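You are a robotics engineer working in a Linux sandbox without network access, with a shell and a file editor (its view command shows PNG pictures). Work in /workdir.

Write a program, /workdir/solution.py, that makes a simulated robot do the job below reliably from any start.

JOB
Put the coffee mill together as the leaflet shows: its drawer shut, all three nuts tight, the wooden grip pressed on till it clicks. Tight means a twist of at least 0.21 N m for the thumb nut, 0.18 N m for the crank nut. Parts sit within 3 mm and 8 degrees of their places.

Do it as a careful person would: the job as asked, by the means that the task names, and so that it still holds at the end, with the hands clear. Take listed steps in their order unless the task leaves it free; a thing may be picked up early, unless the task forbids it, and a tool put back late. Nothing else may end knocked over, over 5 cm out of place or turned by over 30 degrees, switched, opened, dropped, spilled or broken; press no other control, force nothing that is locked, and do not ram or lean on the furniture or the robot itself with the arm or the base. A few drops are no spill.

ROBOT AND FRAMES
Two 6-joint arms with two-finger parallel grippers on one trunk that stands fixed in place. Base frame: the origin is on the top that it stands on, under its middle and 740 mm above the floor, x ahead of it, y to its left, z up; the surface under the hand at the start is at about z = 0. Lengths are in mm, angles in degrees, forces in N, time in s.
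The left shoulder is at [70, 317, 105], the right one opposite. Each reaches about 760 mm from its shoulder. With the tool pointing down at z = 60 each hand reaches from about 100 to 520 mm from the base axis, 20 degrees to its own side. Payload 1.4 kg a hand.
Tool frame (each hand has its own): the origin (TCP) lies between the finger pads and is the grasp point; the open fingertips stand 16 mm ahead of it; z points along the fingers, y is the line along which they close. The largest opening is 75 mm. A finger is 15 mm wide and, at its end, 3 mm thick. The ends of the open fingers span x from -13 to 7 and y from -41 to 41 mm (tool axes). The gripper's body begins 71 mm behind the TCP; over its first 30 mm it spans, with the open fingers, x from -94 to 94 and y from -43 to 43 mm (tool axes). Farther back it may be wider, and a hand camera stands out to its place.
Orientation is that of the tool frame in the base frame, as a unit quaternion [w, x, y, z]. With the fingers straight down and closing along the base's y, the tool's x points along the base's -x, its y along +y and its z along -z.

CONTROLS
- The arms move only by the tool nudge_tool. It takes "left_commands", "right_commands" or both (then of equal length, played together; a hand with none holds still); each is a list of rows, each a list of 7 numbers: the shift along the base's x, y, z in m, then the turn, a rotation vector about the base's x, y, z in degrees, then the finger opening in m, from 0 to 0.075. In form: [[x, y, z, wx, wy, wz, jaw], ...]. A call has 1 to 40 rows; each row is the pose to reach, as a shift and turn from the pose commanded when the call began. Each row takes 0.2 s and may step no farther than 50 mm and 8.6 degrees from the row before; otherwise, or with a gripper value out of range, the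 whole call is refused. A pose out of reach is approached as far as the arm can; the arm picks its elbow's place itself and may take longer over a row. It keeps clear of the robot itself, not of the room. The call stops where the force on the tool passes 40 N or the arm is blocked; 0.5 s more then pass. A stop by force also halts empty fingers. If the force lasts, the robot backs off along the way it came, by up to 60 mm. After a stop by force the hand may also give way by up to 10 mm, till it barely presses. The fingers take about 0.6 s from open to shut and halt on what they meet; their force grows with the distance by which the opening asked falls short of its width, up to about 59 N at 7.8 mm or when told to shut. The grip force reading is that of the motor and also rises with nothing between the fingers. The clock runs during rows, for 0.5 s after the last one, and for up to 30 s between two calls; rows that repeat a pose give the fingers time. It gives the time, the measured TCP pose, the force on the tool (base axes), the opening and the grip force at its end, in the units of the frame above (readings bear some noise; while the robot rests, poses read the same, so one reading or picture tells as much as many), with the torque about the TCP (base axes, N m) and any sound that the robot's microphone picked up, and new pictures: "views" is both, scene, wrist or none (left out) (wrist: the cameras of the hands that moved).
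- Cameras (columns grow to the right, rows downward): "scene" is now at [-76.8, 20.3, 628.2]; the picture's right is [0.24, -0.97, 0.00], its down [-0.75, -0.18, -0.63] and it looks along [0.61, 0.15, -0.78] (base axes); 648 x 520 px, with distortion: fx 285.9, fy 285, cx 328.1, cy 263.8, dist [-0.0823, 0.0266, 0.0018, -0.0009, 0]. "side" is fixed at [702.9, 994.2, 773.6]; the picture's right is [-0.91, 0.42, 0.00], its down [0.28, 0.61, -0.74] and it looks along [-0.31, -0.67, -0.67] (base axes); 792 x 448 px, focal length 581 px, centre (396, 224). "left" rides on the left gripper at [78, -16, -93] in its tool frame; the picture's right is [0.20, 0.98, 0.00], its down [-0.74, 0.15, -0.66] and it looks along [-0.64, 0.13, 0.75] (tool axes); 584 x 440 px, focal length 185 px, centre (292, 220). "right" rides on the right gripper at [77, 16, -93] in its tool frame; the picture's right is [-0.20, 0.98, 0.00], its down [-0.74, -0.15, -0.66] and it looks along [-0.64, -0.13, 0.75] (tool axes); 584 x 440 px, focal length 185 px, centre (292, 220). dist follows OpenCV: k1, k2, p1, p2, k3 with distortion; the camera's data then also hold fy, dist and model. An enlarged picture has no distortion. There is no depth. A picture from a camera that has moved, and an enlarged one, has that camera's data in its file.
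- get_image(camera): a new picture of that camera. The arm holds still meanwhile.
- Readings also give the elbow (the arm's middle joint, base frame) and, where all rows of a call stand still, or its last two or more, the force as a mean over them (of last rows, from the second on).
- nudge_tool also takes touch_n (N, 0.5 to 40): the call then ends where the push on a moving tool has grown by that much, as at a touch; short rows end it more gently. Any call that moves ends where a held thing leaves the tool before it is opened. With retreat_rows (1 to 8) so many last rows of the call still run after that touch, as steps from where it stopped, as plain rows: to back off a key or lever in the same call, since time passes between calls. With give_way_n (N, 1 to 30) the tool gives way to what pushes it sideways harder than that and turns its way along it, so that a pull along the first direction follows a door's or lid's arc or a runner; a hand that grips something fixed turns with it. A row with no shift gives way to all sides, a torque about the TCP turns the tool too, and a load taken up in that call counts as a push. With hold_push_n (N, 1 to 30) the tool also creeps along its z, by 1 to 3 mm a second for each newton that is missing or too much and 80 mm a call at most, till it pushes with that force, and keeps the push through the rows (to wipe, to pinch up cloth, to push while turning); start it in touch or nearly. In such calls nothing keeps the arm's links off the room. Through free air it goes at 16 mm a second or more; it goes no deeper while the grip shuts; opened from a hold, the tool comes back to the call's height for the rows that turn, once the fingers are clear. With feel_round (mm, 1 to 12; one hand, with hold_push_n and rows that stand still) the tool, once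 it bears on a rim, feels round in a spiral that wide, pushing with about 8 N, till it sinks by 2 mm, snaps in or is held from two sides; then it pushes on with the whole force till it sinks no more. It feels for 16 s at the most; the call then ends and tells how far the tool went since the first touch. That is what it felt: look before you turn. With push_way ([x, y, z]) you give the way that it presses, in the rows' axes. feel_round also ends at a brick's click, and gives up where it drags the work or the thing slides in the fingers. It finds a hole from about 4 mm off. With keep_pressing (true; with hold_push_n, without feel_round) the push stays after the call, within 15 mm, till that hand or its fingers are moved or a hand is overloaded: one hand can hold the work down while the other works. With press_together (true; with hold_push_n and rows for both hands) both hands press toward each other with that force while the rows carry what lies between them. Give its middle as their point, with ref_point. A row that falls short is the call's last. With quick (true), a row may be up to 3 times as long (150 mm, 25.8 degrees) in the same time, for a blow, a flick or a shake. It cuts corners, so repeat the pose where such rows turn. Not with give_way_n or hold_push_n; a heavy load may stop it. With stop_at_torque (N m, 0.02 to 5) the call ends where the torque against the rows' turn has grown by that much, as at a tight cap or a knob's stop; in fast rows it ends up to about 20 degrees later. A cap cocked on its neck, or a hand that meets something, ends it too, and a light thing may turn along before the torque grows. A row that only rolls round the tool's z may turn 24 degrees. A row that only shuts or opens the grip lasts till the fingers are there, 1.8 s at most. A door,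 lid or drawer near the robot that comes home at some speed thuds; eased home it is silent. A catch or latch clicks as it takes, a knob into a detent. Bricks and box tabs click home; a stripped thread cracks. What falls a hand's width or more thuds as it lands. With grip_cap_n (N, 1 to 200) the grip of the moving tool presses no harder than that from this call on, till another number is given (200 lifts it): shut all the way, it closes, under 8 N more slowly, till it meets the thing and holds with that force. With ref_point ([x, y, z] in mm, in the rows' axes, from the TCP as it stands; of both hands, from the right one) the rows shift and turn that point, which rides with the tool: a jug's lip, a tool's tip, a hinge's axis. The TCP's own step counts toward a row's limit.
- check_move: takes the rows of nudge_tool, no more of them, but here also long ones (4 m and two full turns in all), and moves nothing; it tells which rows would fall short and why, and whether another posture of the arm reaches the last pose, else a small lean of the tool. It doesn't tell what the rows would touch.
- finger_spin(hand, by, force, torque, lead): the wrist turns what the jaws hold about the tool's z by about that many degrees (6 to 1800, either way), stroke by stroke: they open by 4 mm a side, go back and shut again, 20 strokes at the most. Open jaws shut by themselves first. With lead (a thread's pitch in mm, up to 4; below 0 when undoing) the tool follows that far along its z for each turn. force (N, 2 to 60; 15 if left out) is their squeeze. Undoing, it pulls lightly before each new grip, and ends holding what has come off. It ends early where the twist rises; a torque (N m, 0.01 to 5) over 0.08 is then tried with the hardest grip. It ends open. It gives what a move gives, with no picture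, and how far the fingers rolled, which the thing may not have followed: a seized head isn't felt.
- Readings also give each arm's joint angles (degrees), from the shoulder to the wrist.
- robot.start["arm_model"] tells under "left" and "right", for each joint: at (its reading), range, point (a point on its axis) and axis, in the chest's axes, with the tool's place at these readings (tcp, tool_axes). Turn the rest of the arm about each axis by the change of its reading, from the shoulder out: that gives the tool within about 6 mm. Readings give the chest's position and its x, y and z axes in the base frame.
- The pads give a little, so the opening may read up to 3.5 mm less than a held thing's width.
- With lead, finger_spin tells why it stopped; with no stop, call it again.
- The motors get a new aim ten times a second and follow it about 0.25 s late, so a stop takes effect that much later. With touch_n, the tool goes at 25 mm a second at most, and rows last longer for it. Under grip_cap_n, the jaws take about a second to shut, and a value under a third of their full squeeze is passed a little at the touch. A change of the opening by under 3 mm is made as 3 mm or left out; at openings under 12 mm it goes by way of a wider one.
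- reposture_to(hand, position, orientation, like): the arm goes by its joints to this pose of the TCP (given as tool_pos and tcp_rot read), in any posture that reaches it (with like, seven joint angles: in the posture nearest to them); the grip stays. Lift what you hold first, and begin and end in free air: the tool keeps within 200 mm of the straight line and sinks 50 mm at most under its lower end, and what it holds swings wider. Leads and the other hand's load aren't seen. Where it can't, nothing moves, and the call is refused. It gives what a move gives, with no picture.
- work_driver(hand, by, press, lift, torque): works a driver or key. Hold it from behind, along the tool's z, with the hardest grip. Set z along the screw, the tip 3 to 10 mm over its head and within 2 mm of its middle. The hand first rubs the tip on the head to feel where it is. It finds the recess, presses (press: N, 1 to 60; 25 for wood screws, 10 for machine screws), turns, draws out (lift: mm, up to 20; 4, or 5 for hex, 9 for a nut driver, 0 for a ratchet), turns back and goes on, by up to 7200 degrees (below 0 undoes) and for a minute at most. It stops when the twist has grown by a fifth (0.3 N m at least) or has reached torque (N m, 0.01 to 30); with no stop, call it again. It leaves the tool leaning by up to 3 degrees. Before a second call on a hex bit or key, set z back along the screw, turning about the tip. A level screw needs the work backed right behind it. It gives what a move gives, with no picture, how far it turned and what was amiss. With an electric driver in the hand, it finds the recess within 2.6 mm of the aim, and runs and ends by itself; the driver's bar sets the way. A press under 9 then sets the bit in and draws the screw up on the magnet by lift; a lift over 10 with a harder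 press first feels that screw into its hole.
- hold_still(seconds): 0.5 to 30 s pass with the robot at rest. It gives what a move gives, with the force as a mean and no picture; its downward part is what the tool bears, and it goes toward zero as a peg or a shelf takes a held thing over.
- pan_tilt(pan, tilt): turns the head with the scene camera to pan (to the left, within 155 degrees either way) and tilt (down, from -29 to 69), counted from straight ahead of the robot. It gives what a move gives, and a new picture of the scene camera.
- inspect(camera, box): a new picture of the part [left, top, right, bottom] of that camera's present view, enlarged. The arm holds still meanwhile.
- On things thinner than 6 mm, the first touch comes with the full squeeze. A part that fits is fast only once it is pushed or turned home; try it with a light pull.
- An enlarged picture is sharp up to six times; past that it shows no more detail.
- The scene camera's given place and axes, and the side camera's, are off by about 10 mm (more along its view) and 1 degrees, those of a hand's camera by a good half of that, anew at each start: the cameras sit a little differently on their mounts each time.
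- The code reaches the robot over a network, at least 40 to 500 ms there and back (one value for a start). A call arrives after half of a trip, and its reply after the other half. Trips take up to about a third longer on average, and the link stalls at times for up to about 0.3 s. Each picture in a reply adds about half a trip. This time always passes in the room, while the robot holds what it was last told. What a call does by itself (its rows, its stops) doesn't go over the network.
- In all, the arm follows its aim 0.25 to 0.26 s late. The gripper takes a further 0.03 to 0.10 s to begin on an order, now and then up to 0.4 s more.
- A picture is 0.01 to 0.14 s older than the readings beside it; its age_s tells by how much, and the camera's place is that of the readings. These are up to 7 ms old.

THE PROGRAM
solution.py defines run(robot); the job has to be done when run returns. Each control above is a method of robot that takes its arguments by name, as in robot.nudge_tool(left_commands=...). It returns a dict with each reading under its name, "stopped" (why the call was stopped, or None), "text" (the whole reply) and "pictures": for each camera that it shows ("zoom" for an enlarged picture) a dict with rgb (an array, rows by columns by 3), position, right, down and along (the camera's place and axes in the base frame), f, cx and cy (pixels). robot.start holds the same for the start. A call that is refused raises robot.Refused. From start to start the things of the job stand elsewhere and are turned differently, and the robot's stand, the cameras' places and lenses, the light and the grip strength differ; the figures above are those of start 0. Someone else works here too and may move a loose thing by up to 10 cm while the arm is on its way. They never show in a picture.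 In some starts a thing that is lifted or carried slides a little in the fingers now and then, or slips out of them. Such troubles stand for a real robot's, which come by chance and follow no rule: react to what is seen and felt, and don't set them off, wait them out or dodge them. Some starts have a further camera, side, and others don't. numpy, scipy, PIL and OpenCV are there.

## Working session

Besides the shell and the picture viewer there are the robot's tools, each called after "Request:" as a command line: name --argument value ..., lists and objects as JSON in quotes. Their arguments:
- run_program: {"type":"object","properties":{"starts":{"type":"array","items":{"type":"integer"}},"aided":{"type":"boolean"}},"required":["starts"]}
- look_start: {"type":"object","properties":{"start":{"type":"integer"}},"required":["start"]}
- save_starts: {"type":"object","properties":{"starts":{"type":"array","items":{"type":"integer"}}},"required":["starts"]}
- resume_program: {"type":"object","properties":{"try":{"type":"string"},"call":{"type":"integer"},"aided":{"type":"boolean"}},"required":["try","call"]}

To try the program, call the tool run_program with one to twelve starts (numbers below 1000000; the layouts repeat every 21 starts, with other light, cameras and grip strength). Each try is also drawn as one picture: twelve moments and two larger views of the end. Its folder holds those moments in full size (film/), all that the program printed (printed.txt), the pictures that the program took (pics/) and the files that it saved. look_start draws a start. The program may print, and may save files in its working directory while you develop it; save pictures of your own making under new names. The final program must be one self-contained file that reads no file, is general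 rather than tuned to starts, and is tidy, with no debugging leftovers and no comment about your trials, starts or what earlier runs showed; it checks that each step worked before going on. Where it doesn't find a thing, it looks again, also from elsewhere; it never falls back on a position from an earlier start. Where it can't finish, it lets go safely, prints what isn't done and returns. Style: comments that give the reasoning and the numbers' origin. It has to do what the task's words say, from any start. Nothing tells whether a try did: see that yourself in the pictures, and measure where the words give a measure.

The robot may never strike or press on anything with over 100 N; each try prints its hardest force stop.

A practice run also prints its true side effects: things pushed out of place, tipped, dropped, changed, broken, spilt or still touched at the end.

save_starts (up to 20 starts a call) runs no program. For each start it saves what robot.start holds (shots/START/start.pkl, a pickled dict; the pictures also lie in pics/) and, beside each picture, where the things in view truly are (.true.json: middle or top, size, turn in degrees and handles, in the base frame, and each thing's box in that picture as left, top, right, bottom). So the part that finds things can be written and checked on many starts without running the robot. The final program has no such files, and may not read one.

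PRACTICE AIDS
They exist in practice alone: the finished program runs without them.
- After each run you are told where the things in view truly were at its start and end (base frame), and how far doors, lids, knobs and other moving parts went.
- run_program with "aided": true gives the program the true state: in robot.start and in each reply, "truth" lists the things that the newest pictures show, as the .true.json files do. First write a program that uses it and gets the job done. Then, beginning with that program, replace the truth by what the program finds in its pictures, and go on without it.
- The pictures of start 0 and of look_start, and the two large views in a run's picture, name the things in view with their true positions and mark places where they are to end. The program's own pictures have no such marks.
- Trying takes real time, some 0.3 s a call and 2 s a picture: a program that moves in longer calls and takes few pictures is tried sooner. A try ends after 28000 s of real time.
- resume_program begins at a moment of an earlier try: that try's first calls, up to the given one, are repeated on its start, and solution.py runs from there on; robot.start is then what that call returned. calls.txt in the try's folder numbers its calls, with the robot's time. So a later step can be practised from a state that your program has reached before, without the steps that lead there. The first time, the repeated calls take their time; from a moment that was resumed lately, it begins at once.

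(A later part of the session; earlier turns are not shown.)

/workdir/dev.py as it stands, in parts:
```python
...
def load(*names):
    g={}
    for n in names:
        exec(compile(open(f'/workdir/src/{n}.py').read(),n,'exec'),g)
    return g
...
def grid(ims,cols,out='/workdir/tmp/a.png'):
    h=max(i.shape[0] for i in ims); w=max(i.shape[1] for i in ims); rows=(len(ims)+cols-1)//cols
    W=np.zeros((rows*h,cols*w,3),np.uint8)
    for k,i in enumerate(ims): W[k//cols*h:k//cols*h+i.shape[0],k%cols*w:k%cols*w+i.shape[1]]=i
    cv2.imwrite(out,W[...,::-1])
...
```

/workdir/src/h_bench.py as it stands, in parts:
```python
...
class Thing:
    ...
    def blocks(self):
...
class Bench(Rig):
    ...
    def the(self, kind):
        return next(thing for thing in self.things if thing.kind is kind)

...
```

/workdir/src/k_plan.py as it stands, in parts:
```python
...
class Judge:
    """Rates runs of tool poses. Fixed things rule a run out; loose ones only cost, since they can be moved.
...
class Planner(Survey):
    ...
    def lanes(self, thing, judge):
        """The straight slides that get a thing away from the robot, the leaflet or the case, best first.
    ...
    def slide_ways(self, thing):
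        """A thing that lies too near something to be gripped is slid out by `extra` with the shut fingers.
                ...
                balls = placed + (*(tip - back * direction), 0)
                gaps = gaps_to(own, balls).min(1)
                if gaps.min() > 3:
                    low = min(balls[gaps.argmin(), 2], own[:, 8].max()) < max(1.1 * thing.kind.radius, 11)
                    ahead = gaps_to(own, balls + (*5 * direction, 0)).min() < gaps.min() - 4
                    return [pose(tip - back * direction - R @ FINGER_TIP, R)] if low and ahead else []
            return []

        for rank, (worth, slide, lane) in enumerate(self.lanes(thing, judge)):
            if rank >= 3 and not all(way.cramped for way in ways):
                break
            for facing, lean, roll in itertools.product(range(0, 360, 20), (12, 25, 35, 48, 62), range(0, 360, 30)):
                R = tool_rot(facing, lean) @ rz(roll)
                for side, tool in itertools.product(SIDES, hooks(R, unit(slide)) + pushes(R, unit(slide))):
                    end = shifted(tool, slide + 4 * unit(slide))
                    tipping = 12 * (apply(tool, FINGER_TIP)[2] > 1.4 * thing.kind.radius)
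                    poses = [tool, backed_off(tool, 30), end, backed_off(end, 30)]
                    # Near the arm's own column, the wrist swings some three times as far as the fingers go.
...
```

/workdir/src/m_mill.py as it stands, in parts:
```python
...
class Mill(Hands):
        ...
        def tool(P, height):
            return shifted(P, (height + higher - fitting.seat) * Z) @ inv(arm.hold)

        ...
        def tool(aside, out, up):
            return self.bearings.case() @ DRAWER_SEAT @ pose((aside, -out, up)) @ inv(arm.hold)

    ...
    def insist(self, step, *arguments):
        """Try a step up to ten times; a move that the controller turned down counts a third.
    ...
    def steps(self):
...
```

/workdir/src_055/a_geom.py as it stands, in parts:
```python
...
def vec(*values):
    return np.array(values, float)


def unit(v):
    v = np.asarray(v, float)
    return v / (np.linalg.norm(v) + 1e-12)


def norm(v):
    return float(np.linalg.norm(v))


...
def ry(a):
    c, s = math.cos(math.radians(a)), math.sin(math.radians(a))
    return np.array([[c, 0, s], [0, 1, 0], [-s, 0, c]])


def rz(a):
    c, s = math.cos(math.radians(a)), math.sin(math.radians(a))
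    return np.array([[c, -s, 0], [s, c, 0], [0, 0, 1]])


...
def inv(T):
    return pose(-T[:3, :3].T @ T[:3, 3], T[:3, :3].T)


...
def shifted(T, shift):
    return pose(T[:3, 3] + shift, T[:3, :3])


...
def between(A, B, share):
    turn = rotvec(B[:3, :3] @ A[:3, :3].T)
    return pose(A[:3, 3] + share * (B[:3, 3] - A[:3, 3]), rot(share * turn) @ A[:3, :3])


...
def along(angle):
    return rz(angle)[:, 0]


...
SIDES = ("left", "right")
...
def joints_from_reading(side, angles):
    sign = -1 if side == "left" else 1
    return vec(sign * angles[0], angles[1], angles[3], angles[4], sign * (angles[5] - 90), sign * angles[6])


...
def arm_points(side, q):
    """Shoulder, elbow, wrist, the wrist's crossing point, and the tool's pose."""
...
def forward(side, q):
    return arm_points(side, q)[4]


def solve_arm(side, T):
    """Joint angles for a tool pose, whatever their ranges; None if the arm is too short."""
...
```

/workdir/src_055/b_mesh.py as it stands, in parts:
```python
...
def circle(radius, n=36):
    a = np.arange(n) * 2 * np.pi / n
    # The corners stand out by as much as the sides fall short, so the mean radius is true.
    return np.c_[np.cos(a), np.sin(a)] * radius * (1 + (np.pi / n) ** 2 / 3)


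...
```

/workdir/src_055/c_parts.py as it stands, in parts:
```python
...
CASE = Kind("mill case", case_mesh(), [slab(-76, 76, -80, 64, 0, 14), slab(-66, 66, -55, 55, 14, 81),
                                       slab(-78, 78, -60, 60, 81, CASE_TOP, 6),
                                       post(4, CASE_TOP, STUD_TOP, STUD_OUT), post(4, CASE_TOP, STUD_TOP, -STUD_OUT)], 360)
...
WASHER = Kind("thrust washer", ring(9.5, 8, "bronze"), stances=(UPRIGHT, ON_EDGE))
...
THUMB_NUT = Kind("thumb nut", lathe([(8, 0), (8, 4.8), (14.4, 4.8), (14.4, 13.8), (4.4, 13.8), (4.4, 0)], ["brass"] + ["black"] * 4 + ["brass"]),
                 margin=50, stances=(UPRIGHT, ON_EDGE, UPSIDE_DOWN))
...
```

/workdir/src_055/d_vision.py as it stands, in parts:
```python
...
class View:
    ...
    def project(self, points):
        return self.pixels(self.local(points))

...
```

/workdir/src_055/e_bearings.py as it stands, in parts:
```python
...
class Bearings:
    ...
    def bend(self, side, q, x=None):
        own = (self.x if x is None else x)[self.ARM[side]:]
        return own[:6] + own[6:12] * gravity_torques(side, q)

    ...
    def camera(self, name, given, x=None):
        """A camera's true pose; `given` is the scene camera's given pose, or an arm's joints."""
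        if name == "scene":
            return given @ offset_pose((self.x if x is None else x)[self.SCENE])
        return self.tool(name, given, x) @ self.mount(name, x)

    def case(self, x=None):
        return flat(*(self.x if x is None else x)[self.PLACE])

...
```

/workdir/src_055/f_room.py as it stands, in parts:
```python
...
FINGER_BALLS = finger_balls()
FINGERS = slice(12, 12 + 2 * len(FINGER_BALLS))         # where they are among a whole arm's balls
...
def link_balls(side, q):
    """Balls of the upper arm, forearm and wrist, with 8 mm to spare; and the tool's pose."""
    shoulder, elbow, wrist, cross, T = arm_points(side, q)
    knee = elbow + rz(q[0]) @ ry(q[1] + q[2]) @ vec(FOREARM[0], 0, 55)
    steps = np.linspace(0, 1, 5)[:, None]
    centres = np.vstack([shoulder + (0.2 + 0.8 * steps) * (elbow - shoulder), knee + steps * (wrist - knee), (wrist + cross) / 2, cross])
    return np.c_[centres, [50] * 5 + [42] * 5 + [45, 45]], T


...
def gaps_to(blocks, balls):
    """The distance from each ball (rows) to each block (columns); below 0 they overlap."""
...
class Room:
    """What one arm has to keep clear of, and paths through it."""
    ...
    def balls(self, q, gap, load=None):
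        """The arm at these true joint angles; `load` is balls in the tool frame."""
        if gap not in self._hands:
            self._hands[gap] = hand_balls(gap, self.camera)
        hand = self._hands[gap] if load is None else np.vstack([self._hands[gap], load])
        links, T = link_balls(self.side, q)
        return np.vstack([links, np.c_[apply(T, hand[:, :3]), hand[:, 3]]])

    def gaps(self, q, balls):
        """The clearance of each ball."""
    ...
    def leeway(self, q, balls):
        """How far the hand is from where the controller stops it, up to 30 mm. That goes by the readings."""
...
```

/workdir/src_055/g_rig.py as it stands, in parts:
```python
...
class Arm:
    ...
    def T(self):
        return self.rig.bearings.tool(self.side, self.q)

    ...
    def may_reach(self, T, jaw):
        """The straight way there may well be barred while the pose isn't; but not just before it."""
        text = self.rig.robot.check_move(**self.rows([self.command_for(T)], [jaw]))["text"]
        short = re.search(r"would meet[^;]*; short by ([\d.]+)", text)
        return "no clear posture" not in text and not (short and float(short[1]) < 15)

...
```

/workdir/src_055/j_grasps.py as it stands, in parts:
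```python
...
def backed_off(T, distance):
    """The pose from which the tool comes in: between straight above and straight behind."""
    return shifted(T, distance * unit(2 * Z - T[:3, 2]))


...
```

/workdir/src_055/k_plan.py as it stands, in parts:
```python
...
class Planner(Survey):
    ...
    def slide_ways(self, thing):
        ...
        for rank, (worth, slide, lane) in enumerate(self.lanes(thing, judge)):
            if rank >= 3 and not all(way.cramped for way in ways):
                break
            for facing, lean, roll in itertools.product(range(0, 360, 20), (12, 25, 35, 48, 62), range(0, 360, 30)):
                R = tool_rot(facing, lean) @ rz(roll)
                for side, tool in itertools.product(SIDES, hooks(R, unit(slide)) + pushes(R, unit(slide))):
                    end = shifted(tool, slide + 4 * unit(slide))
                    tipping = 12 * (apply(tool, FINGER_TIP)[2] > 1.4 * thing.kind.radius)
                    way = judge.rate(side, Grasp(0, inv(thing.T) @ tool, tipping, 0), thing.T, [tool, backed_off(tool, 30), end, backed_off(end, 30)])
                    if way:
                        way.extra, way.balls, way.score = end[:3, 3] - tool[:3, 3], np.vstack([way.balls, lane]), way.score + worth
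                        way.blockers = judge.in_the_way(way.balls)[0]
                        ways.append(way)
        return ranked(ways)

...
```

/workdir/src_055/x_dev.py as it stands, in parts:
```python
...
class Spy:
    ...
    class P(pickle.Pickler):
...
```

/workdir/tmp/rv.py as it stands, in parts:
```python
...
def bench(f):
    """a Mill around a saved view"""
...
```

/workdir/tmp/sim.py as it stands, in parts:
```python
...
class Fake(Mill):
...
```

```bash
cd /workdir; kill -- -$(cat /tmp/bash_jobs.1000/76cb44eb67df/pid); (timeout 200 ./py tmp/sim.py 12 14 16 18 "" > tmp/o1.txt 2>/dev/null &) ; cat py; timeout 100 ./py -u tmp/sim.py 10 2>&1 | cut -c1-180 | tail -40
```

```text
#!/bin/bash
cd /workdir; rm -f tmp/a.png; PYTHONPATH=$PYTHONPATH:/workdir OMP_NUM_THREADS=1 OPENBLAS_NUM_THREADS=1 exec python3 "$@"
   find the parts 0s cpu 0
   make way for the drawer 10s cpu 0
   put the drawer in 12s cpu 0
      take drawer (left lean 20 sc 16 ) [451.57 366.25]
   shut the drawer 45s cpu 2
   bring the case within reach 69s cpu 2
   put the outer burr on 71s cpu 3
      take outer burr (left lean 15 sc 19 ) [374. 457.]
   put the spindle on 100s cpu 3
      take spindle (left lean 40 sc 19 ) [327.  37.]
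   put the thrust washer on 131s cpu 4
      RAKE thrust washer (right lean 35 sc 7 ) [ 34. 183.] [ -7.64 -43.33   0.  ]
   TROUBLE the arm would meet the robot ['fit', 'put_on', 'fetch', 'shift', 'rake', 'rake', 'begin']
      RAKE thrust washer (left lean 35 sc 5 ) [ 34. 183.] [ 22.   -38.11   0.  ]
   TROUBLE the arm would meet the robot ['fit', 'put_on', 'fetch', 'shift', 'rake', 'rake', 'begin']
      RAKE thrust washer (right lean 48 sc 3 ) [ 34. 183.] [ -7.64 -43.33   0.  ]
   TROUBLE the arm would meet the robot ['fit', 'put_on', 'fetch', 'shift', 'rake', 'rake', 'begin']
      RAKE thrust washer (left lean 25 sc 3 ) [ 34. 183.] [-56.69 -47.57   0.  ]
   TROUBLE the arm would meet the robot ['fit', 'put_on', 'fetch', 'shift', 'rake', 'rake', 'begin']
```

```bash
cd /workdir; cat tmp/o1.txt; grep -n "rake" runs/055_start199/log.txt | cut -c1-150; sed -n 1,60p tmp/sim.py | cut -c1-200 | grep -n "may_reach" -A12 | head -40; grep -n "def may_reach" -A14 src/g_rig.py
```

```text
12 OK sim 1144 cpu 22 {'PUT DOWN': 1, 'SLIDE': 1}
14 OK sim 1222 cpu 28 {'PUT DOWN': 4, 'RAKE': 3, 'SLIDE': 1}
16 OK sim 1122 cpu 25 {'PUT DOWN': 2, 'SLIDE': 1}
18 OK sim 1113 cpu 27 {'PUT DOWN': 2, 'SLIDE': 1}
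111:  > rake #184 228s cpu 30 thrust washer way(left lean 35 w0 score 11 extra  blk [])
58:def may_reach(self,T,jaw):
59-    room=self.rig.room(self); q=solve_arm(self.side,T); return room.leeway(q,room.balls(q,jaw))>float(os.environ.get('GAP',3))
60:Arm.may_reach=may_reach
65:    def may_reach(self, T, jaw):
66-        """The straight way there may well be barred while the pose isn't; but not just before it."""
67-        text = self.rig.robot.check_move(**self.rows([self.command_for(T)], [jaw]))["text"]
68-        short = re.search(r"would meet[^;]*; short by ([\d.]+)", text)
69-        return "no clear posture" not in text and not (short and float(short[1]) < 15)
70-
71-    def play(self, aims, jaws=None, pressing=False, **options):
72-        """Send commanded poses as rows, with an opening for each. Only a stop on torque is no trouble."""
73-        jaws = np.broadcast_to(self.jaw if jaws is None else jaws, len(aims))
74-        for first in range(0, len(aims), 40):
75-            part = slice(first, first + 40)
76-            try:
77-                reply = self.rig.take(self.rig.robot.nudge_tool(**self.rows(aims[part], jaws[part]), **options))
78-            except self.rig.robot.Refused as refusal:
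79-                raise Trouble(f"a move was refused: {refusal}") from refusal
```

```bash
cd /workdir; cat > tmp/q.py <<'E'
import sys; sys.argv=['x']
from tmp.sim import *
import time
b=Fake(10,0)
for step in b.steps()[:7]: b.insist(*step[1:])
w=b.the(WASHER)
t0=time.time(); ways=b.slide_ways(w); print(len(ways),time.time()-t0)
for x in ways[:8]: print(x.side,round(x.score,1),round(x.leeway,1),x.extra.round(0),len(x.tight),[b.arms[x.side].may_reach(T,0) for T in x.tight],x.tool[:3,2].round(2))
for l in b.lanes(w,Judge(b,[w]))[:8]: print(round(l[0],1),l[1].round(0))
import src_055
E
sed -i '$d' tmp/q.py; timeout 200 ./py tmp/q.py; git -C /workdir status >/dev/null 2>&1; cp src/k_plan.py tmp/k_new.py; cp src_055/k_plan.py src/k_plan.py;  timeout 200 ./py tmp/q.py; cp tmp/k_new.py src/k_plan.py
```

```text
241 18.573500394821167
right 6.7 -0.4 [ -8. -43.   0.] 5 [np.False_, np.True_, np.True_, True, np.True_] [-0.29  0.5  -0.82]
left 4.7 0.2 [ 22. -38.   0.] 5 [np.False_, np.False_, np.True_, True, np.True_] [-0.54  0.2  -0.82]
left 3.3 0.2 [ 37. -64.   0.] 8 [np.False_, np.False_, np.True_, True, np.True_, np.True_, np.True_, np.True_] [-0.54  0.2  -0.82]
right 3.2 -0.6 [ -8. -43.   0.] 5 [np.False_, np.True_, np.True_, True, np.True_] [-0.57  0.48 -0.67]
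left 2.8 -0.4 [-57. -48.   0.] 8 [np.False_, np.False_, np.True_, True, np.True_, np.True_, np.True_, np.True_] [ 0.42  0.   -0.91]
left 2.6 -0.4 [-34. -28.   0.] 5 [np.False_, np.False_, np.True_, True, np.True_] [ 0.42  0.   -0.91]
left 2.1 -0.2 [-22. -38.   0.] 5 [np.False_, np.False_, True, True, np.True_] [-0.32  0.27 -0.91]
left 2.0 0.8 [ 22. -38.   0.] 5 [np.False_, np.False_, np.True_, True, np.True_] [-0.7   0.25 -0.67]
13.3 [  7. -39.   0.]
13.1 [ -7. -39.   0.]
12.7 [-20. -35.   0.]
12.5 [ 20. -35.   0.]
11.6 [ 35. -61.   0.]
10.7 [-35. -61.   0.]
10.7 [-54. -45.   0.]
10.3 [-31. -26.   0.]
225 13.389663696289062
left 7.9 6.5 [ 70. -25.   0.] 4 [np.True_, np.True_, np.True_, np.True_] [ 0.1   0.18 -0.98]
right 6.7 -0.4 [ -8. -43.   0.] 4 [np.False_, np.True_, np.True_, True] [-0.29  0.5  -0.82]
left 6.2 5.5 [ 70. -25.   0.] 4 [np.True_, np.True_, np.True_, np.True_] [ 0.21  0.   -0.98]
left 4.7 0.2 [ 22. -38.   0.] 4 [np.False_, np.False_, np.True_, True] [-0.54  0.2  -0.82]
left 4.5 4.7 [ 70. -25.   0.] 4 [np.True_, np.True_, np.True_, np.True_] [ 0.04  0.2  -0.98]
left 4.0 0.3 [ 57. -48.   0.] 4 [np.False_, np.True_, np.True_, np.True_] [ 0.1   0.18 -0.98]
left 3.6 3.3 [ 70. -25.   0.] 4 [np.True_, np.True_, np.True_, np.True_] [ 0.04  0.2  -0.98]
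left 3.5 5.4 [ 70. -25.   0.] 4 [np.True_, np.True_, np.True_, np.True_] [ 0.42  0.   -0.91]
13.3 [  7. -39.   0.]
13.1 [ -7. -39.   0.]
12.7 [-20. -35.   0.]
12.5 [ 20. -35.   0.]
11.6 [ 35. -61.   0.]
10.7 [-35. -61.   0.]
10.7 [-54. -45.   0.]
10.3 [-31. -26.   0.]
```

```bash
cd /workdir; cp src_055/k_plan.py src/k_plan.py; cat > tmp/q.py <<'E'
import sys; sys.argv=['x']
from tmp.sim import *
import time
b=Fake(10,0)
for step in b.steps()[:7]: b.insist(*step[1:])
w=b.the(WASHER)
ways=b.slide_ways(w); J=Judge(b,[w])
for x in [x for x in ways if x.leeway>3][:4]:
    print(x.side,round(x.score,1),round(x.leeway,1),x.extra.round(0))
    room=J.rooms[x.side]
    for s in np.linspace(0,1,7):
        q=solve_arm(x.side,shifted(x.tool,s*x.extra)); B=room.balls(q,0); G=room.gaps(q,B)
        print('   ',q.round(0),'leeway %.1f'%room.leeway(q,B),'own %.1f'%G[0],'links %.1f'%G[1:FINGERS.start].min(),'fingers %.1f'%G[FINGERS].min(),'body %.1f'%G[FINGERS.stop:].min())
E
timeout 200 ./py tmp/q.py; cp tmp/k_new.py src/k_plan.py
```

```text
left 7.9 6.5 [ 70. -25.   0.]
    [-104.  -10.  141.   61.   -3.  -44.] leeway 6.5 own 31.6 links 86.7 fingers 3.1 body 32.3
    [-100.   -9.  140.   60.   -4.  -40.] leeway 0.2 own 12.7 links 35.0 fingers 3.1 body 30.7
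    [-96.  -9. 140.  60.  -5. -37.] leeway -2.7 own 3.9 links 34.9 fingers 3.1 body 30.8
    [-93.  -8. 139.  59.  -5. -33.] leeway 1.0 own 14.9 links 36.5 fingers 3.1 body 32.5
    [-89.  -7. 139.  59.  -6. -30.] leeway 5.2 own 27.6 links 39.7 fingers 3.1 body 35.8
    [-86.  -6. 138.  59.  -7. -27.] leeway 9.4 own 40.3 links 44.3 fingers 3.1 body 40.5
    [-83.  -5. 137.  58.  -7. -24.] leeway 13.7 own 53.0 links 50.0 fingers 3.1 body 46.4
left 6.2 5.5 [ 70. -25.   0.]
    [-113.  -19.  145.   59.  -11.  -53.] leeway 5.5 own 28.4 links 113.1 fingers 3.2 body 49.4
    [-108.  -20.  145.   58.  -11.  -49.] leeway -2.4 own 4.7 links 110.5 fingers 3.2 body 46.7
    [-104.  -20.  145.   57.  -12.  -44.] leeway -6.4 own -7.1 links 108.5 fingers 3.2 body 45.3
    [-100.  -20.  145.   57.  -12.  -40.] leeway -3.5 own 1.4 links 107.2 fingers 3.2 body 45.3
    [-95. -19. 145.  56. -12. -36.] leeway 0.5 own 13.6 links 68.6 fingers 3.2 body 46.7
    [-91. -19. 144.  54. -12. -31.] leeway 4.7 own 26.0 links 69.3 fingers 3.2 body 49.5
    [-87. -18. 144.  53. -12. -27.] leeway 8.8 own 38.5 links 70.6 fingers 3.2 body 53.5
left 4.5 4.7 [ 70. -25.   0.]
    [-97. -12. 143.  61.  -1. -57.] leeway 4.7 own 26.0 links 93.1 fingers 3.1 body 48.7
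    [-93. -11. 142.  61.  -1. -54.] leeway 0.7 own 14.1 links 93.0 fingers 3.1 body 50.5
    [-90. -10. 141.  61.  -2. -50.] leeway -1.7 own 7.0 links 93.6 fingers 3.1 body 53.6
    [-86.  -9. 140.  61.  -3. -46.] leeway 0.9 own 14.6 links 53.3 fingers 3.1 body 57.9
    [-83.  -8. 139.  60.  -4. -43.] leeway 5.1 own 27.3 links 58.2 fingers 3.1 body 62.0
    [-80.  -7. 138.  60.  -4. -40.] leeway 9.3 own 39.9 links 64.1 fingers 3.1 body 62.1
    [-77.  -5. 137.  59.  -5. -37.] leeway 13.5 own 52.6 links 71.0 fingers 3.1 body 62.1
left 3.6 3.3 [ 70. -25.   0.]
    [-101.   -8.  140.   60.    0.  -31.] leeway 3.3 own 21.8 links 29.4 fingers 2.9 body 28.3
    [-98.  -7. 139.  60.  -1. -28.] leeway -1.4 own 7.8 links 28.5 fingers 2.9 body 25.8
    [-94.  -6. 139.  60.  -1. -24.] leeway -2.5 own 4.4 links 29.5 fingers 2.9 body 25.0
    [-91.  -6. 138.  59.  -2. -21.] leeway 1.6 own 16.8 links 32.3 fingers 2.9 body 25.9
    [-87.  -5. 137.  59.  -3. -18.] leeway 5.8 own 29.5 links 36.7 fingers 2.9 body 28.6
    [-84.  -4. 136.  59.  -3. -15.] leeway 10.0 own 40.2 links 42.5 fingers 2.9 body 32.9
    [-81.  -2. 135.  59.  -4. -12.] leeway 12.3 own 35.9 links 49.4 fingers 2.9 body 38.6
```

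```bash
cd /workdir; cp src_055/k_plan.py src/k_plan.py; cat > tmp/e1.py <<'E'
from tmp.ed import *
sub('k_plan','''        for rank, (worth, slide, lane) in enumerate(self.lanes(thing, judge)):
''','''        def swings_clear(room, tool, end):
            """Near the arm's own column, the wrist swings some three times as far as the fingers go."""
            joints = (solve_arm(room.side, between(tool, end, share)) for share in np.linspace(0, 1, 7)[1:-1])
            return all(q is not None and room.gaps(q, room.balls(q, 0))[1:].min() > 0 for q in joints)

        for rank, (worth, slide, lane) in enumerate(self.lanes(thing, judge)):
''')
sub('k_plan','''backed_off(end, 30)])
                    if way:
''','''backed_off(end, 30)])
                    if way and swings_clear(judge.rooms[side], tool, end):
''')
E
PYTHONPATH=. python3 tmp/e1.py; cat > tmp/q.py <<'E'
from tmp.rv import *
b,v=bench('runs/055_start183/v299.pkl'); d=v.d
C=b.bearings.case()
for t in b.things:
    if t.kind is not CASE and norm(t.T[:2,3]-C[:2,3])<70 and t.T[2,3]>10: t.seat=inv(C)@t.T
room=Room('right',b.bearings,[t.blocks() for t in b.things if not t.loose],None)
for q in ([6.5, 6.3, 0.0, 137.0, 67.7, 108.0, 32.3],[12.8, 10.2, 0.0, 132.1, 74.2, 104.7, 38.0]):
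    q=g['joints_from_reading']('right',q) if 'joints_from_reading' in g else None
    q=q+b.bearings.bend('right',q); print(q.round(0),room.gaps(q,room.balls(q,0))[1:].min().round(1))
E
grep -n "^def .*reading" src/a_geom.py; ./py tmp/q.py; timeout 300 ./simall 10 15 2 4 6 19 14 1
```

```text
141:def joints_from_reading(side, angles):
146:def reading_from_joints(side, q):
[  7.   6. 137.  67.  19.  32.] 4.3
[ 13.  10. 133.  73.  15.  37.] 17.3
1 OK sim 1213 cpu 43 {'PUT DOWN': 3, 'SLIDE': 2, 'would meet': 1, 'TROUBLE': 1}
2 OK sim 1200 cpu 27 {'PUT DOWN': 3, 'RAKE': 4, 'SLIDE': 1}
4 OK sim 1127 cpu 23 {'PUT DOWN': 1, 'RAKE': 2, 'SLIDE': 1}
6 OK sim 1174 cpu 21 {'PUT DOWN': 3, 'RAKE': 2, 'SLIDE': 1}
10 OK sim 1177 cpu 38 {'PUT DOWN': 3, 'RAKE': 1}
14 OK sim 1218 cpu 26 {'PUT DOWN': 4, 'RAKE': 3, 'SLIDE': 1}
15 OK sim 1209 cpu 42 {'PUT DOWN': 3, 'RAKE': 2, 'SLIDE': 1}
19 OK sim 1203 cpu 25 {'PUT DOWN': 3, 'RAKE': 2, 'SLIDE': 1}
```

```bash
cd /workdir; cat > tmp/q.py <<'E'
from tmp.rv import *
b,v=bench('runs/055_start183/v299.pkl'); d=v.d
C=b.bearings.case()
for t in b.things:
    if t.kind is not CASE and norm(t.T[:2,3]-C[:2,3])<70 and t.T[2,3]>10: t.seat=inv(C)@t.T
fixed=[t for t in b.things if not t.loose]
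room=Room('right',b.bearings,[t.blocks() for t in fixed],None)
q=joints_from_reading('right',[6.5, 6.3, 0.0, 137.0, 67.7, 108.0, 32.3]); q=q+b.bearings.bend('right',q); T=forward('right',q)
for dirn in (60,80,100):
  print(dirn)
  for s in range(0,45,7):
    q=solve_arm('right',shifted(T,s*along(dirn))); B=room.balls(q,0); G=room.gaps(q,B); k=G[1:].argmin()+1
    own=min(fixed,key=lambda t:gaps_to(t.blocks(),B[k:k+1]).min())
    print('  ',s,q.round(0),G[k].round(1),k,B[k].round(0),own.kind.name,'links',G[1:12].round(0))
print(C[:3,3])
E
./py tmp/q.py; ls runs/055_start183/ | grep -v pkl; ls runs/055_start183/film | head -20
```

```text
60
   0 [  7.   6. 137.  67.  19.  32.] 4.3 12 [ 150. -327.    6.    2.] leaflet links [ 92. 101. 113. 134. 148. 143. 140. 128.  82.  58.  48.]
   7 [  8.   7. 136.  68.  18.  33.] 4.3 12 [ 154. -321.    6.    2.] leaflet links [ 92. 101. 114. 135. 153. 148. 145. 126.  80.  56.  45.]
   14 [ 10.   8. 135.  68.  17.  34.] 4.3 12 [ 157. -315.    6.    2.] leaflet links [ 92. 101. 115. 136. 157. 154. 151. 124.  79.  53.  42.]
   21 [ 11.   9. 134.  69.  16.  36.] 4.3 12 [ 161. -309.    6.    2.] leaflet links [ 92. 101. 116. 137. 162. 159. 135.  88.  43.  39.  38.]
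   28 [ 12.  10. 133.  69.  16.  37.] 4.3 12 [ 164. -303.    6.    2.] leaflet links [ 92. 102. 117. 138. 166. 164. 133.  86.  41.  36.  35.]
   35 [ 14.  11. 132.  70.  15.  38.] 4.3 12 [ 168. -297.    6.    2.] leaflet links [ 92. 102. 118. 139. 171. 169. 130.  85.  40.  35.  32.]
   42 [ 15.  12. 131.  70.  14.  39.] 4.3 12 [ 171. -291.    6.    2.] leaflet links [ 93. 103. 120. 141. 176. 174. 128.  83.  40.  33.  29.]
80
   0 [  7.   6. 137.  67.  19.  32.] 4.3 12 [ 150. -327.    6.    2.] leaflet links [ 92. 101. 113. 134. 148. 143. 140. 128.  82.  58.  48.]
   7 [  8.   7. 137.  68.  18.  33.] 4.3 12 [ 152. -320.    6.    2.] leaflet links [ 92. 101. 114. 135. 153. 148. 145. 126.  81.  57.  47.]
   14 [ 10.   7. 136.  68.  17.  35.] 4.3 12 [ 153. -313.    6.    2.] leaflet links [ 92. 102. 115. 136. 157. 153. 151. 125.  80.  55.  45.]
   21 [ 12.   8. 136.  69.  16.  37.] 4.3 12 [ 154. -306.    6.    2.] leaflet links [ 93. 103. 117. 138. 161. 158. 156. 124.  79.  54.  43.]
   28 [ 14.   8. 135.  69.  15.  38.] 4.3 12 [ 155. -299.    6.    2.] leaflet links [ 94. 103. 118. 139. 166. 164. 162. 123.  78.  53.  42.]
   35 [ 15.   9. 134.  69.  14.  40.] 4.3 12 [ 156. -293.    6.    2.] leaflet links [ 94. 104. 120. 141. 171. 168. 167. 121.  77.  52.  40.]
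   42 [ 17.  10. 133.  70.  13.  41.] 4.3 12 [ 158. -286.    6.    2.] leaflet links [ 95. 105. 121. 142. 175. 174. 166. 120.  76.  50.  38.]
100
   0 [  7.   6. 137.  67.  19.  32.] 4.3 12 [ 150. -327.    6.    2.] leaflet links [ 92. 101. 113. 134. 148. 143. 140. 128.  82.  58.  48.]
   7 [  9.   6. 137.  67.  18.  33.] 4.3 12 [ 149. -320.    6.    2.] leaflet links [ 92. 102. 115. 135. 152. 147. 144. 127.  81.  58.  49.]
   14 [ 10.   6. 137.  68.  17.  35.] 4.3 12 [ 148. -313.    6.    2.] leaflet links [ 93. 103. 116. 137. 156. 152. 149. 127.  81.  58.  49.]
   21 [ 12.   6. 137.  68.  16.  37.] 4.3 12 [ 147. -306.    6.    2.] leaflet links [ 94. 104. 117. 138. 160. 156. 153. 126.  81.  58.  49.]
   28 [ 14.   7. 137.  69.  15.  39.] 4.3 12 [ 145. -299.    6.    2.] leaflet links [ 95. 105. 119. 140. 164. 161. 158. 126.  80.  58.  49.]
   35 [ 16.   7. 137.  69.  13.  40.] 4.3 12 [ 144. -293.    6.    2.] leaflet links [ 96. 106. 120. 141. 168. 165. 163. 126.  80.  58.  50.]
   42 [ 18.   7. 137.  69.  12.  42.] 4.3 12 [ 143. -286.    6.    2.] leaflet links [ 97. 107. 122. 143. 172. 170. 168. 125.  80.  58.  50.]
[ 399.47 -270.08    0.  ]
calls.txt
film
film.png
log.txt
pics
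printed.txt
replies.txt
solution.py
00_0s.png
01_51s.png
02_122s.png
03_195s.png
04_304s.png
05_469s.png
06_720s.png
07_887s.png
08_1029s.png
09_1169s.png
10_1524s.png
11_1766s.png
```

```bash
cd /workdir; cat > tmp/q.py <<'E'
from tmp.rv import *
b,v=bench('runs/055_start183/v299.pkl'); d=v.d
C=b.bearings.case()
for t in b.things:
    if t.kind is not CASE and norm(t.T[:2,3]-C[:2,3])<70 and t.T[2,3]>10: t.seat=inv(C)@t.T
b.surroundings=lambda:[]; b.on_table=lambda p:99
fixed=[t for t in b.things if not t.loose]
room=Room('right',b.bearings,[t.blocks() for t in fixed],None)
q=joints_from_reading('right',[6.5, 6.3, 0.0, 137.0, 67.7, 108.0, 32.3]); q=q+b.bearings.bend('right',q); T=forward('right',q)
nut=[t for t in b.things if t.kind is THUMB_NUT and t.seat is None][0]; print(nut.middle,T[:3,3])
for l in b.lanes(nut,Judge(b,[nut]))[:6]: print(round(l[0],1),l[1].round(0))
for dirn in (0,20,40):
  print(dirn)
  for s in range(0,45,11):
    q=solve_arm('right',shifted(T,s*along(dirn))); B=room.balls(q,0); G=gaps_to(room.solids,B).min(1)
    print('  ',s,q.round(0),'links',G[5:12].round(0),'wrist',B[9].round(0),'to spindle axis %.0f'%norm(B[9,:2]-C[:2,3]))
E
./py tmp/q.py; cat > tmp/q2.py <<'E'
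from tmp.rv import *
b,v=bench('runs/055_start183/v300.pkl')
im=v.rgb[...,::-1].copy(); S=5; x0,y0=350,170
im=cv2.resize(im[y0:y0+190,x0:x0+230],None,fx=S,fy=S,interpolation=cv2.INTER_CUBIC)
L,T=link_balls('right',b.arms['right'].true_q)
for c in L:
    p=v.project(c[None,:3])[0]; r=v.f*c[3]/((c[:3]-v.camera[:3,3])@v.camera[:3,2])
    cv2.circle(im,(int((p[0]-x0+.5)*S),int((p[1]-y0+.5)*S)),int(r*S),(0,255,255),1)
cv2.imwrite('tmp/a.png',im)
E
./py tmp/q2.py
```

```text
[ 162.02 -303.4     6.9 ] [ 151.18 -320.9    19.57]
12.9 [31. 26.  0.]
11.2 [20. 35.  0.]
10.6 [38. 14.  0.]
7.2 [54. 45.  0.]
6.6 [ 7. 39.  0.]
6.3 [66. 24.  0.]
0
   0 [  7.   6. 137.  67.  19.  32.] links [148. 143. 129.  89.  50.  48.  48.] wrist [ 300. -272.  207.   42.] to spindle axis 100
   11 [  6.   8. 135.  67.  19.  31.] links [151. 147. 120.  78.  42.  38.  40.] wrist [ 311. -273.  207.   42.] to spindle axis 89
   22 [  6.  10. 132.  68.  19.  31.] links [154. 151. 111.  68.  33.  28.  32.] wrist [ 322. -273.  207.   42.] to spindle axis 78
   33 [  6.  12. 130.  68.  19.  31.] links [157. 147. 102.  59.  22.  18.  24.] wrist [ 333. -273.  207.   42.] to spindle axis 67
   44 [  5.  14. 127.  69.  19.  31.] links [160. 139.  93.  49.  11.   8.  18.] wrist [ 344. -273.  207.   42.] to spindle axis 56
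20
   0 [  7.   6. 137.  67.  19.  32.] links [148. 143. 129.  89.  50.  48.  48.] wrist [ 300. -272.  207.   42.] to spindle axis 100
   11 [  7.   8. 135.  68.  18.  32.] links [153. 149. 120.  79.  42.  38.  40.] wrist [ 310. -268.  206.   42.] to spindle axis 89
   22 [  8.  10. 132.  68.  18.  33.] links [158. 155. 111.  69.  34.  29.  32.] wrist [ 321. -264.  206.   42.] to spindle axis 79
   33 [  8.  12. 130.  69.  18.  33.] links [163. 147. 102.  59.  24.  19.  25.] wrist [ 331. -260.  206.   42.] to spindle axis 69
   44 [  9.  14. 127.  70.  17.  34.] links [168. 139.  93.  50.  14.  10.  18.] wrist [ 342. -256.  206.   42.] to spindle axis 59
40
   0 [  7.   6. 137.  67.  19.  32.] links [148. 143. 129.  89.  50.  48.  48.] wrist [ 300. -272.  207.   42.] to spindle axis 100
   11 [  8.   8. 135.  68.  18.  33.] links [155. 150. 121.  80.  43.  40.  41.] wrist [ 309. -264.  206.   42.] to spindle axis 91
   22 [ 10.  10. 133.  68.  17.  35.] links [161. 157. 113.  72.  38.  32.  34.] wrist [ 317. -256.  206.   42.] to spindle axis 83
   33 [ 11.  12. 131.  69.  16.  36.] links [167. 150. 106.  65.  32.  26.  27.] wrist [ 326. -248.  206.   42.] to spindle axis 77
   44 [ 12.  14. 128.  70.  16.  37.] links [174. 144.  99.  58.  26.  20.  22.] wrist [ 335. -240.  206.   42.] to spindle axis 71
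```

View /workdir/tmp/a.png

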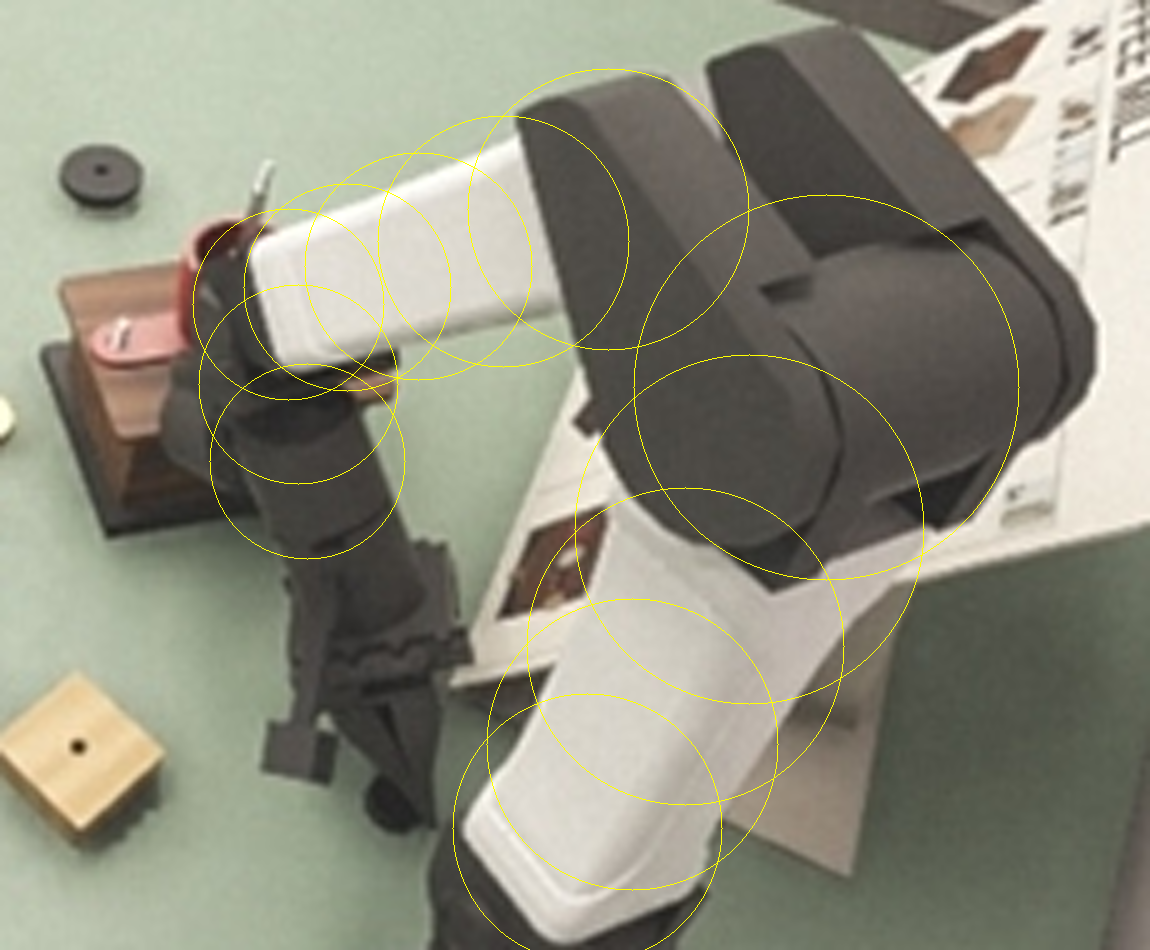

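```bash
cd /workdir; cat > tmp/q2.py <<'E'
from tmp.rv import *
import glob
from dev import grid
ims=[]
cands=[]
for f in sorted(glob.glob('runs/055_start1[89]*/v*.pkl')):
    d=pickle.load(open(f,'rb'))
    if d['name']!='scene' or d['f']>400: continue
    for side in SIDES:
        q=d['q'][side]; sh,el,wr,cr,T=arm_points(side,q); R=rz(q[0])@ry(q[1]+q[2]+q[3])
        ray=unit(cr-d['camera'][:3,3]); 
        if ray@d['camera'][:3,2]>0.75: cands.append((abs(ray@R[:,0]),f,side))
cands.sort(); seen=set()
for s,f,side in cands:
    key=(f[:18],side)
    if key in seen: continue
    seen.add(key)
    b,v=bench(f); q=b.arms[side].true_q; sh,el,wr,cr,T=arm_points(side,q); R=rz(q[0])@ry(q[1]+q[2]+q[3])
    p=v.project(cr[None])[0]; depth=(cr-v.camera[:3,3])@v.camera[:3,2]; h=int(v.f*150/depth); x0,y0=int(p[0])-h,int(p[1])-h
    if x0<0 or y0<0 or x0+2*h>648 or y0+2*h>520: continue
    S=450/(2*h); im=cv2.resize(v.rgb[y0:y0+2*h,x0:x0+2*h,::-1],(450,450),interpolation=cv2.INTER_CUBIC); im=np.clip(im*1.5,0,255).astype(np.uint8)
    def px(P): a=v.project(P[None])[0]; return int((a[0]-x0+.5)*S),int((a[1]-y0+.5)*S)
    for c in link_balls(side,q)[0][8:]:
        ring=[px(c[:3]+c[3]*(v.camera[:3,0]*math.cos(t)+v.camera[:3,1]*math.sin(t))) for t in np.linspace(0,6.28,30)]
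        cv2.polylines(im,[np.array(ring)],True,(0,255,255),1)
    for k in range(0,101,20): cv2.circle(im,px(cr-k*R[:,0]),2,(0,0,255),-1)
    cv2.putText(im,'%.2f'%s,(4,14),0,0.5,(255,255,0),1); ims.append(im)
    if len(ims)==8: break
grid(ims,4)
E
./py tmp/q2.py; grep -n "FINGERS\b" src/*.py | head -20; grep -n "link_balls\|links\[" src/*.py
```

```text
src/f_room.py:18:FINGERS = slice(12, 12 + 2 * len(FINGER_BALLS))         # where they are among a whole arm's balls
src/f_room.py:117:        links, hand = balls[:FINGERS.start], balls[FINGERS.start:]
src/f_room.py:132:        hand = balls[FINGERS.start:FINGERS.stop + len(BODY_BALLS) + 8]
src/k_plan.py:62:            clear = min(clear, gaps[:FINGERS.start].min(), gaps[FINGERS.stop:].min())
src/k_plan.py:63:            if clear < margin or gaps[FINGERS].min() < -0.5:
src/f_room.py:40:def link_balls(side, q):
src/f_room.py:112:        links, T = link_balls(self.side, q)
src/f_room.py:120:        own = min(gaps_to(self.column, hand).min() - 3, self.leeway(q, balls) + 4, least_gap(hand[-40:], links[:4]),
src/f_room.py:121:                  ((links[[9, 11], :2] - ARM_FOOT[self.side][:2]) @ along(q[0])[:2]).min() - 50)
src/h_bench.py:106:        links, T = link_balls(side, q)
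src/h_bench.py:142:            links, T = link_balls(side, arm.true_q)
src/h_bench.py:145:            for balls in (links[:5], links[4:6], links[5:10]) + (() if side == view.name else (links[9:], hand[:-8], hand[-8:])):
```

View /workdir/tmp/a.png

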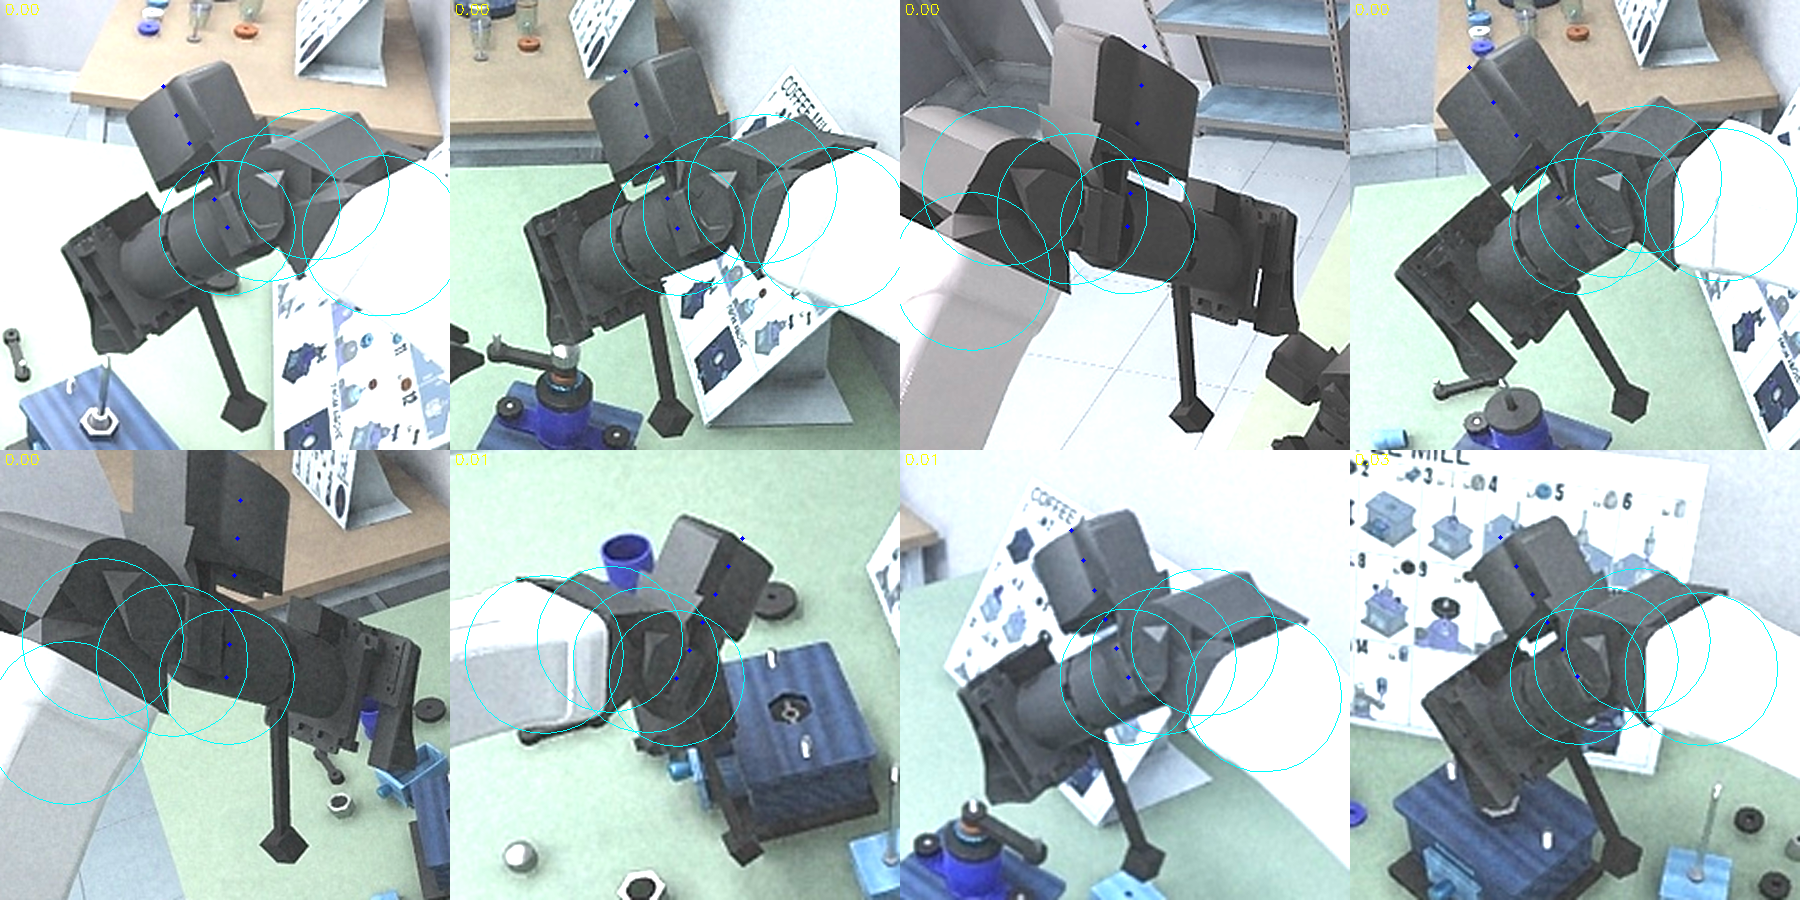

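```bash
cd /workdir; cat > tmp/e1.py <<'E'
from tmp.ed import *
sub('f_room','FINGERS = slice(12, 12 + 2 * len(FINGER_BALLS))','FINGERS = slice(13, 13 + 2 * len(FINGER_BALLS))')
sub('f_room','''    centres = np.vstack([shoulder + (0.2 + 0.8 * steps) * (elbow - shoulder), knee + steps * (wrist - knee), (wrist + cross) / 2, cross])
    return np.c_[centres, [50] * 5 + [42] * 5 + [45, 45]], T
''','''    # A motor, 62 mm thick, stands out by 102 mm from the back of the wrist.
    motor = cross + rz(q[0]) @ ry(q[1:4].sum()) @ vec(-72, 0, -5)
    centres = np.vstack([shoulder + (0.2 + 0.8 * steps) * (elbow - shoulder), knee + steps * (wrist - knee), (wrist + cross) / 2, cross, motor])
    return np.c_[centres, [50] * 5 + [42] * 5 + [45, 45, 48]], T
''')
E
PYTHONPATH=. python3 tmp/e1.py; ./py tmp/q.py | tail -6;  timeout 500 ./simall 0 1 2 3 4 5 6 7 8 9 10 11 12 13 14 15 16 17 18 19
```

```text
40
   0 [  7.   6. 137.  67.  19.  32.] links [148. 143. 129.  89.  50.  48.  48.] wrist [ 300. -272.  207.   42.] to spindle axis 100
   11 [  8.   8. 135.  68.  18.  33.] links [155. 150. 121.  80.  43.  40.  41.] wrist [ 309. -264.  206.   42.] to spindle axis 91
   22 [ 10.  10. 133.  68.  17.  35.] links [161. 157. 113.  72.  38.  32.  34.] wrist [ 317. -256.  206.   42.] to spindle axis 83
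   33 [ 11.  12. 131.  69.  16.  36.] links [167. 150. 106.  65.  32.  26.  27.] wrist [ 326. -248.  206.   42.] to spindle axis 77
   44 [ 12.  14. 128.  70.  16.  37.] links [174. 144.  99.  58.  26.  20.  22.] wrist [ 335. -240.  206.   42.] to spindle axis 71
```

```bash
cd /workdir; pkill -f tmp/sim.py; cat tmp/o1.txt tmp/o2.txt | sort -n | cut -c1-250
```

```text
0 OK sim 1133 cpu 22 {'PUT DOWN': 1, 'SLIDE': 1}
1 OK sim 1223 cpu 44 {'PUT DOWN': 2, 'RAKE': 1, 'SLIDE': 2}
2 OK sim 1208 cpu 34 {'PUT DOWN': 3, 'RAKE': 4, 'SLIDE': 1}
3 OK sim 1115 cpu 27 {'PUT DOWN': 4}
4 OK sim 1157 cpu 27 {'PUT DOWN': 2, 'RAKE': 2, 'SLIDE': 1}
5 OK sim 1155 cpu 25 {'PUT DOWN': 4, 'SLIDE': 1, 'would meet': 1, 'TROUBLE': 1}
6 OK sim 1181 cpu 25 {'PUT DOWN': 3, 'RAKE': 2, 'SLIDE': 1}
7 OK sim 1172 cpu 26 {'PUT DOWN': 3, 'SLIDE': 1}
8 OK sim 1132 cpu 27 {'PUT DOWN': 2, 'SLIDE': 1}
9 OK sim 2329 cpu 74 {'PUT DOWN': 73, 'TROUBLE': 5}
11 OK sim 1122 cpu 23 {'PUT DOWN': 1, 'SLIDE': 1}
13 OK sim 1111 cpu 22 {'PUT DOWN': 2, 'would meet': 1, 'TROUBLE': 1}
15 OK sim 1186 cpu 37 {'PUT DOWN': 3, 'RAKE': 1, 'SLIDE': 1, 'would meet': 2, 'TROUBLE': 2}
17 OK sim 1107 cpu 21 {'PUT DOWN': 1}
19 OK sim 1201 cpu 27 {'PUT DOWN': 3, 'RAKE': 2, 'SLIDE': 1}
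```

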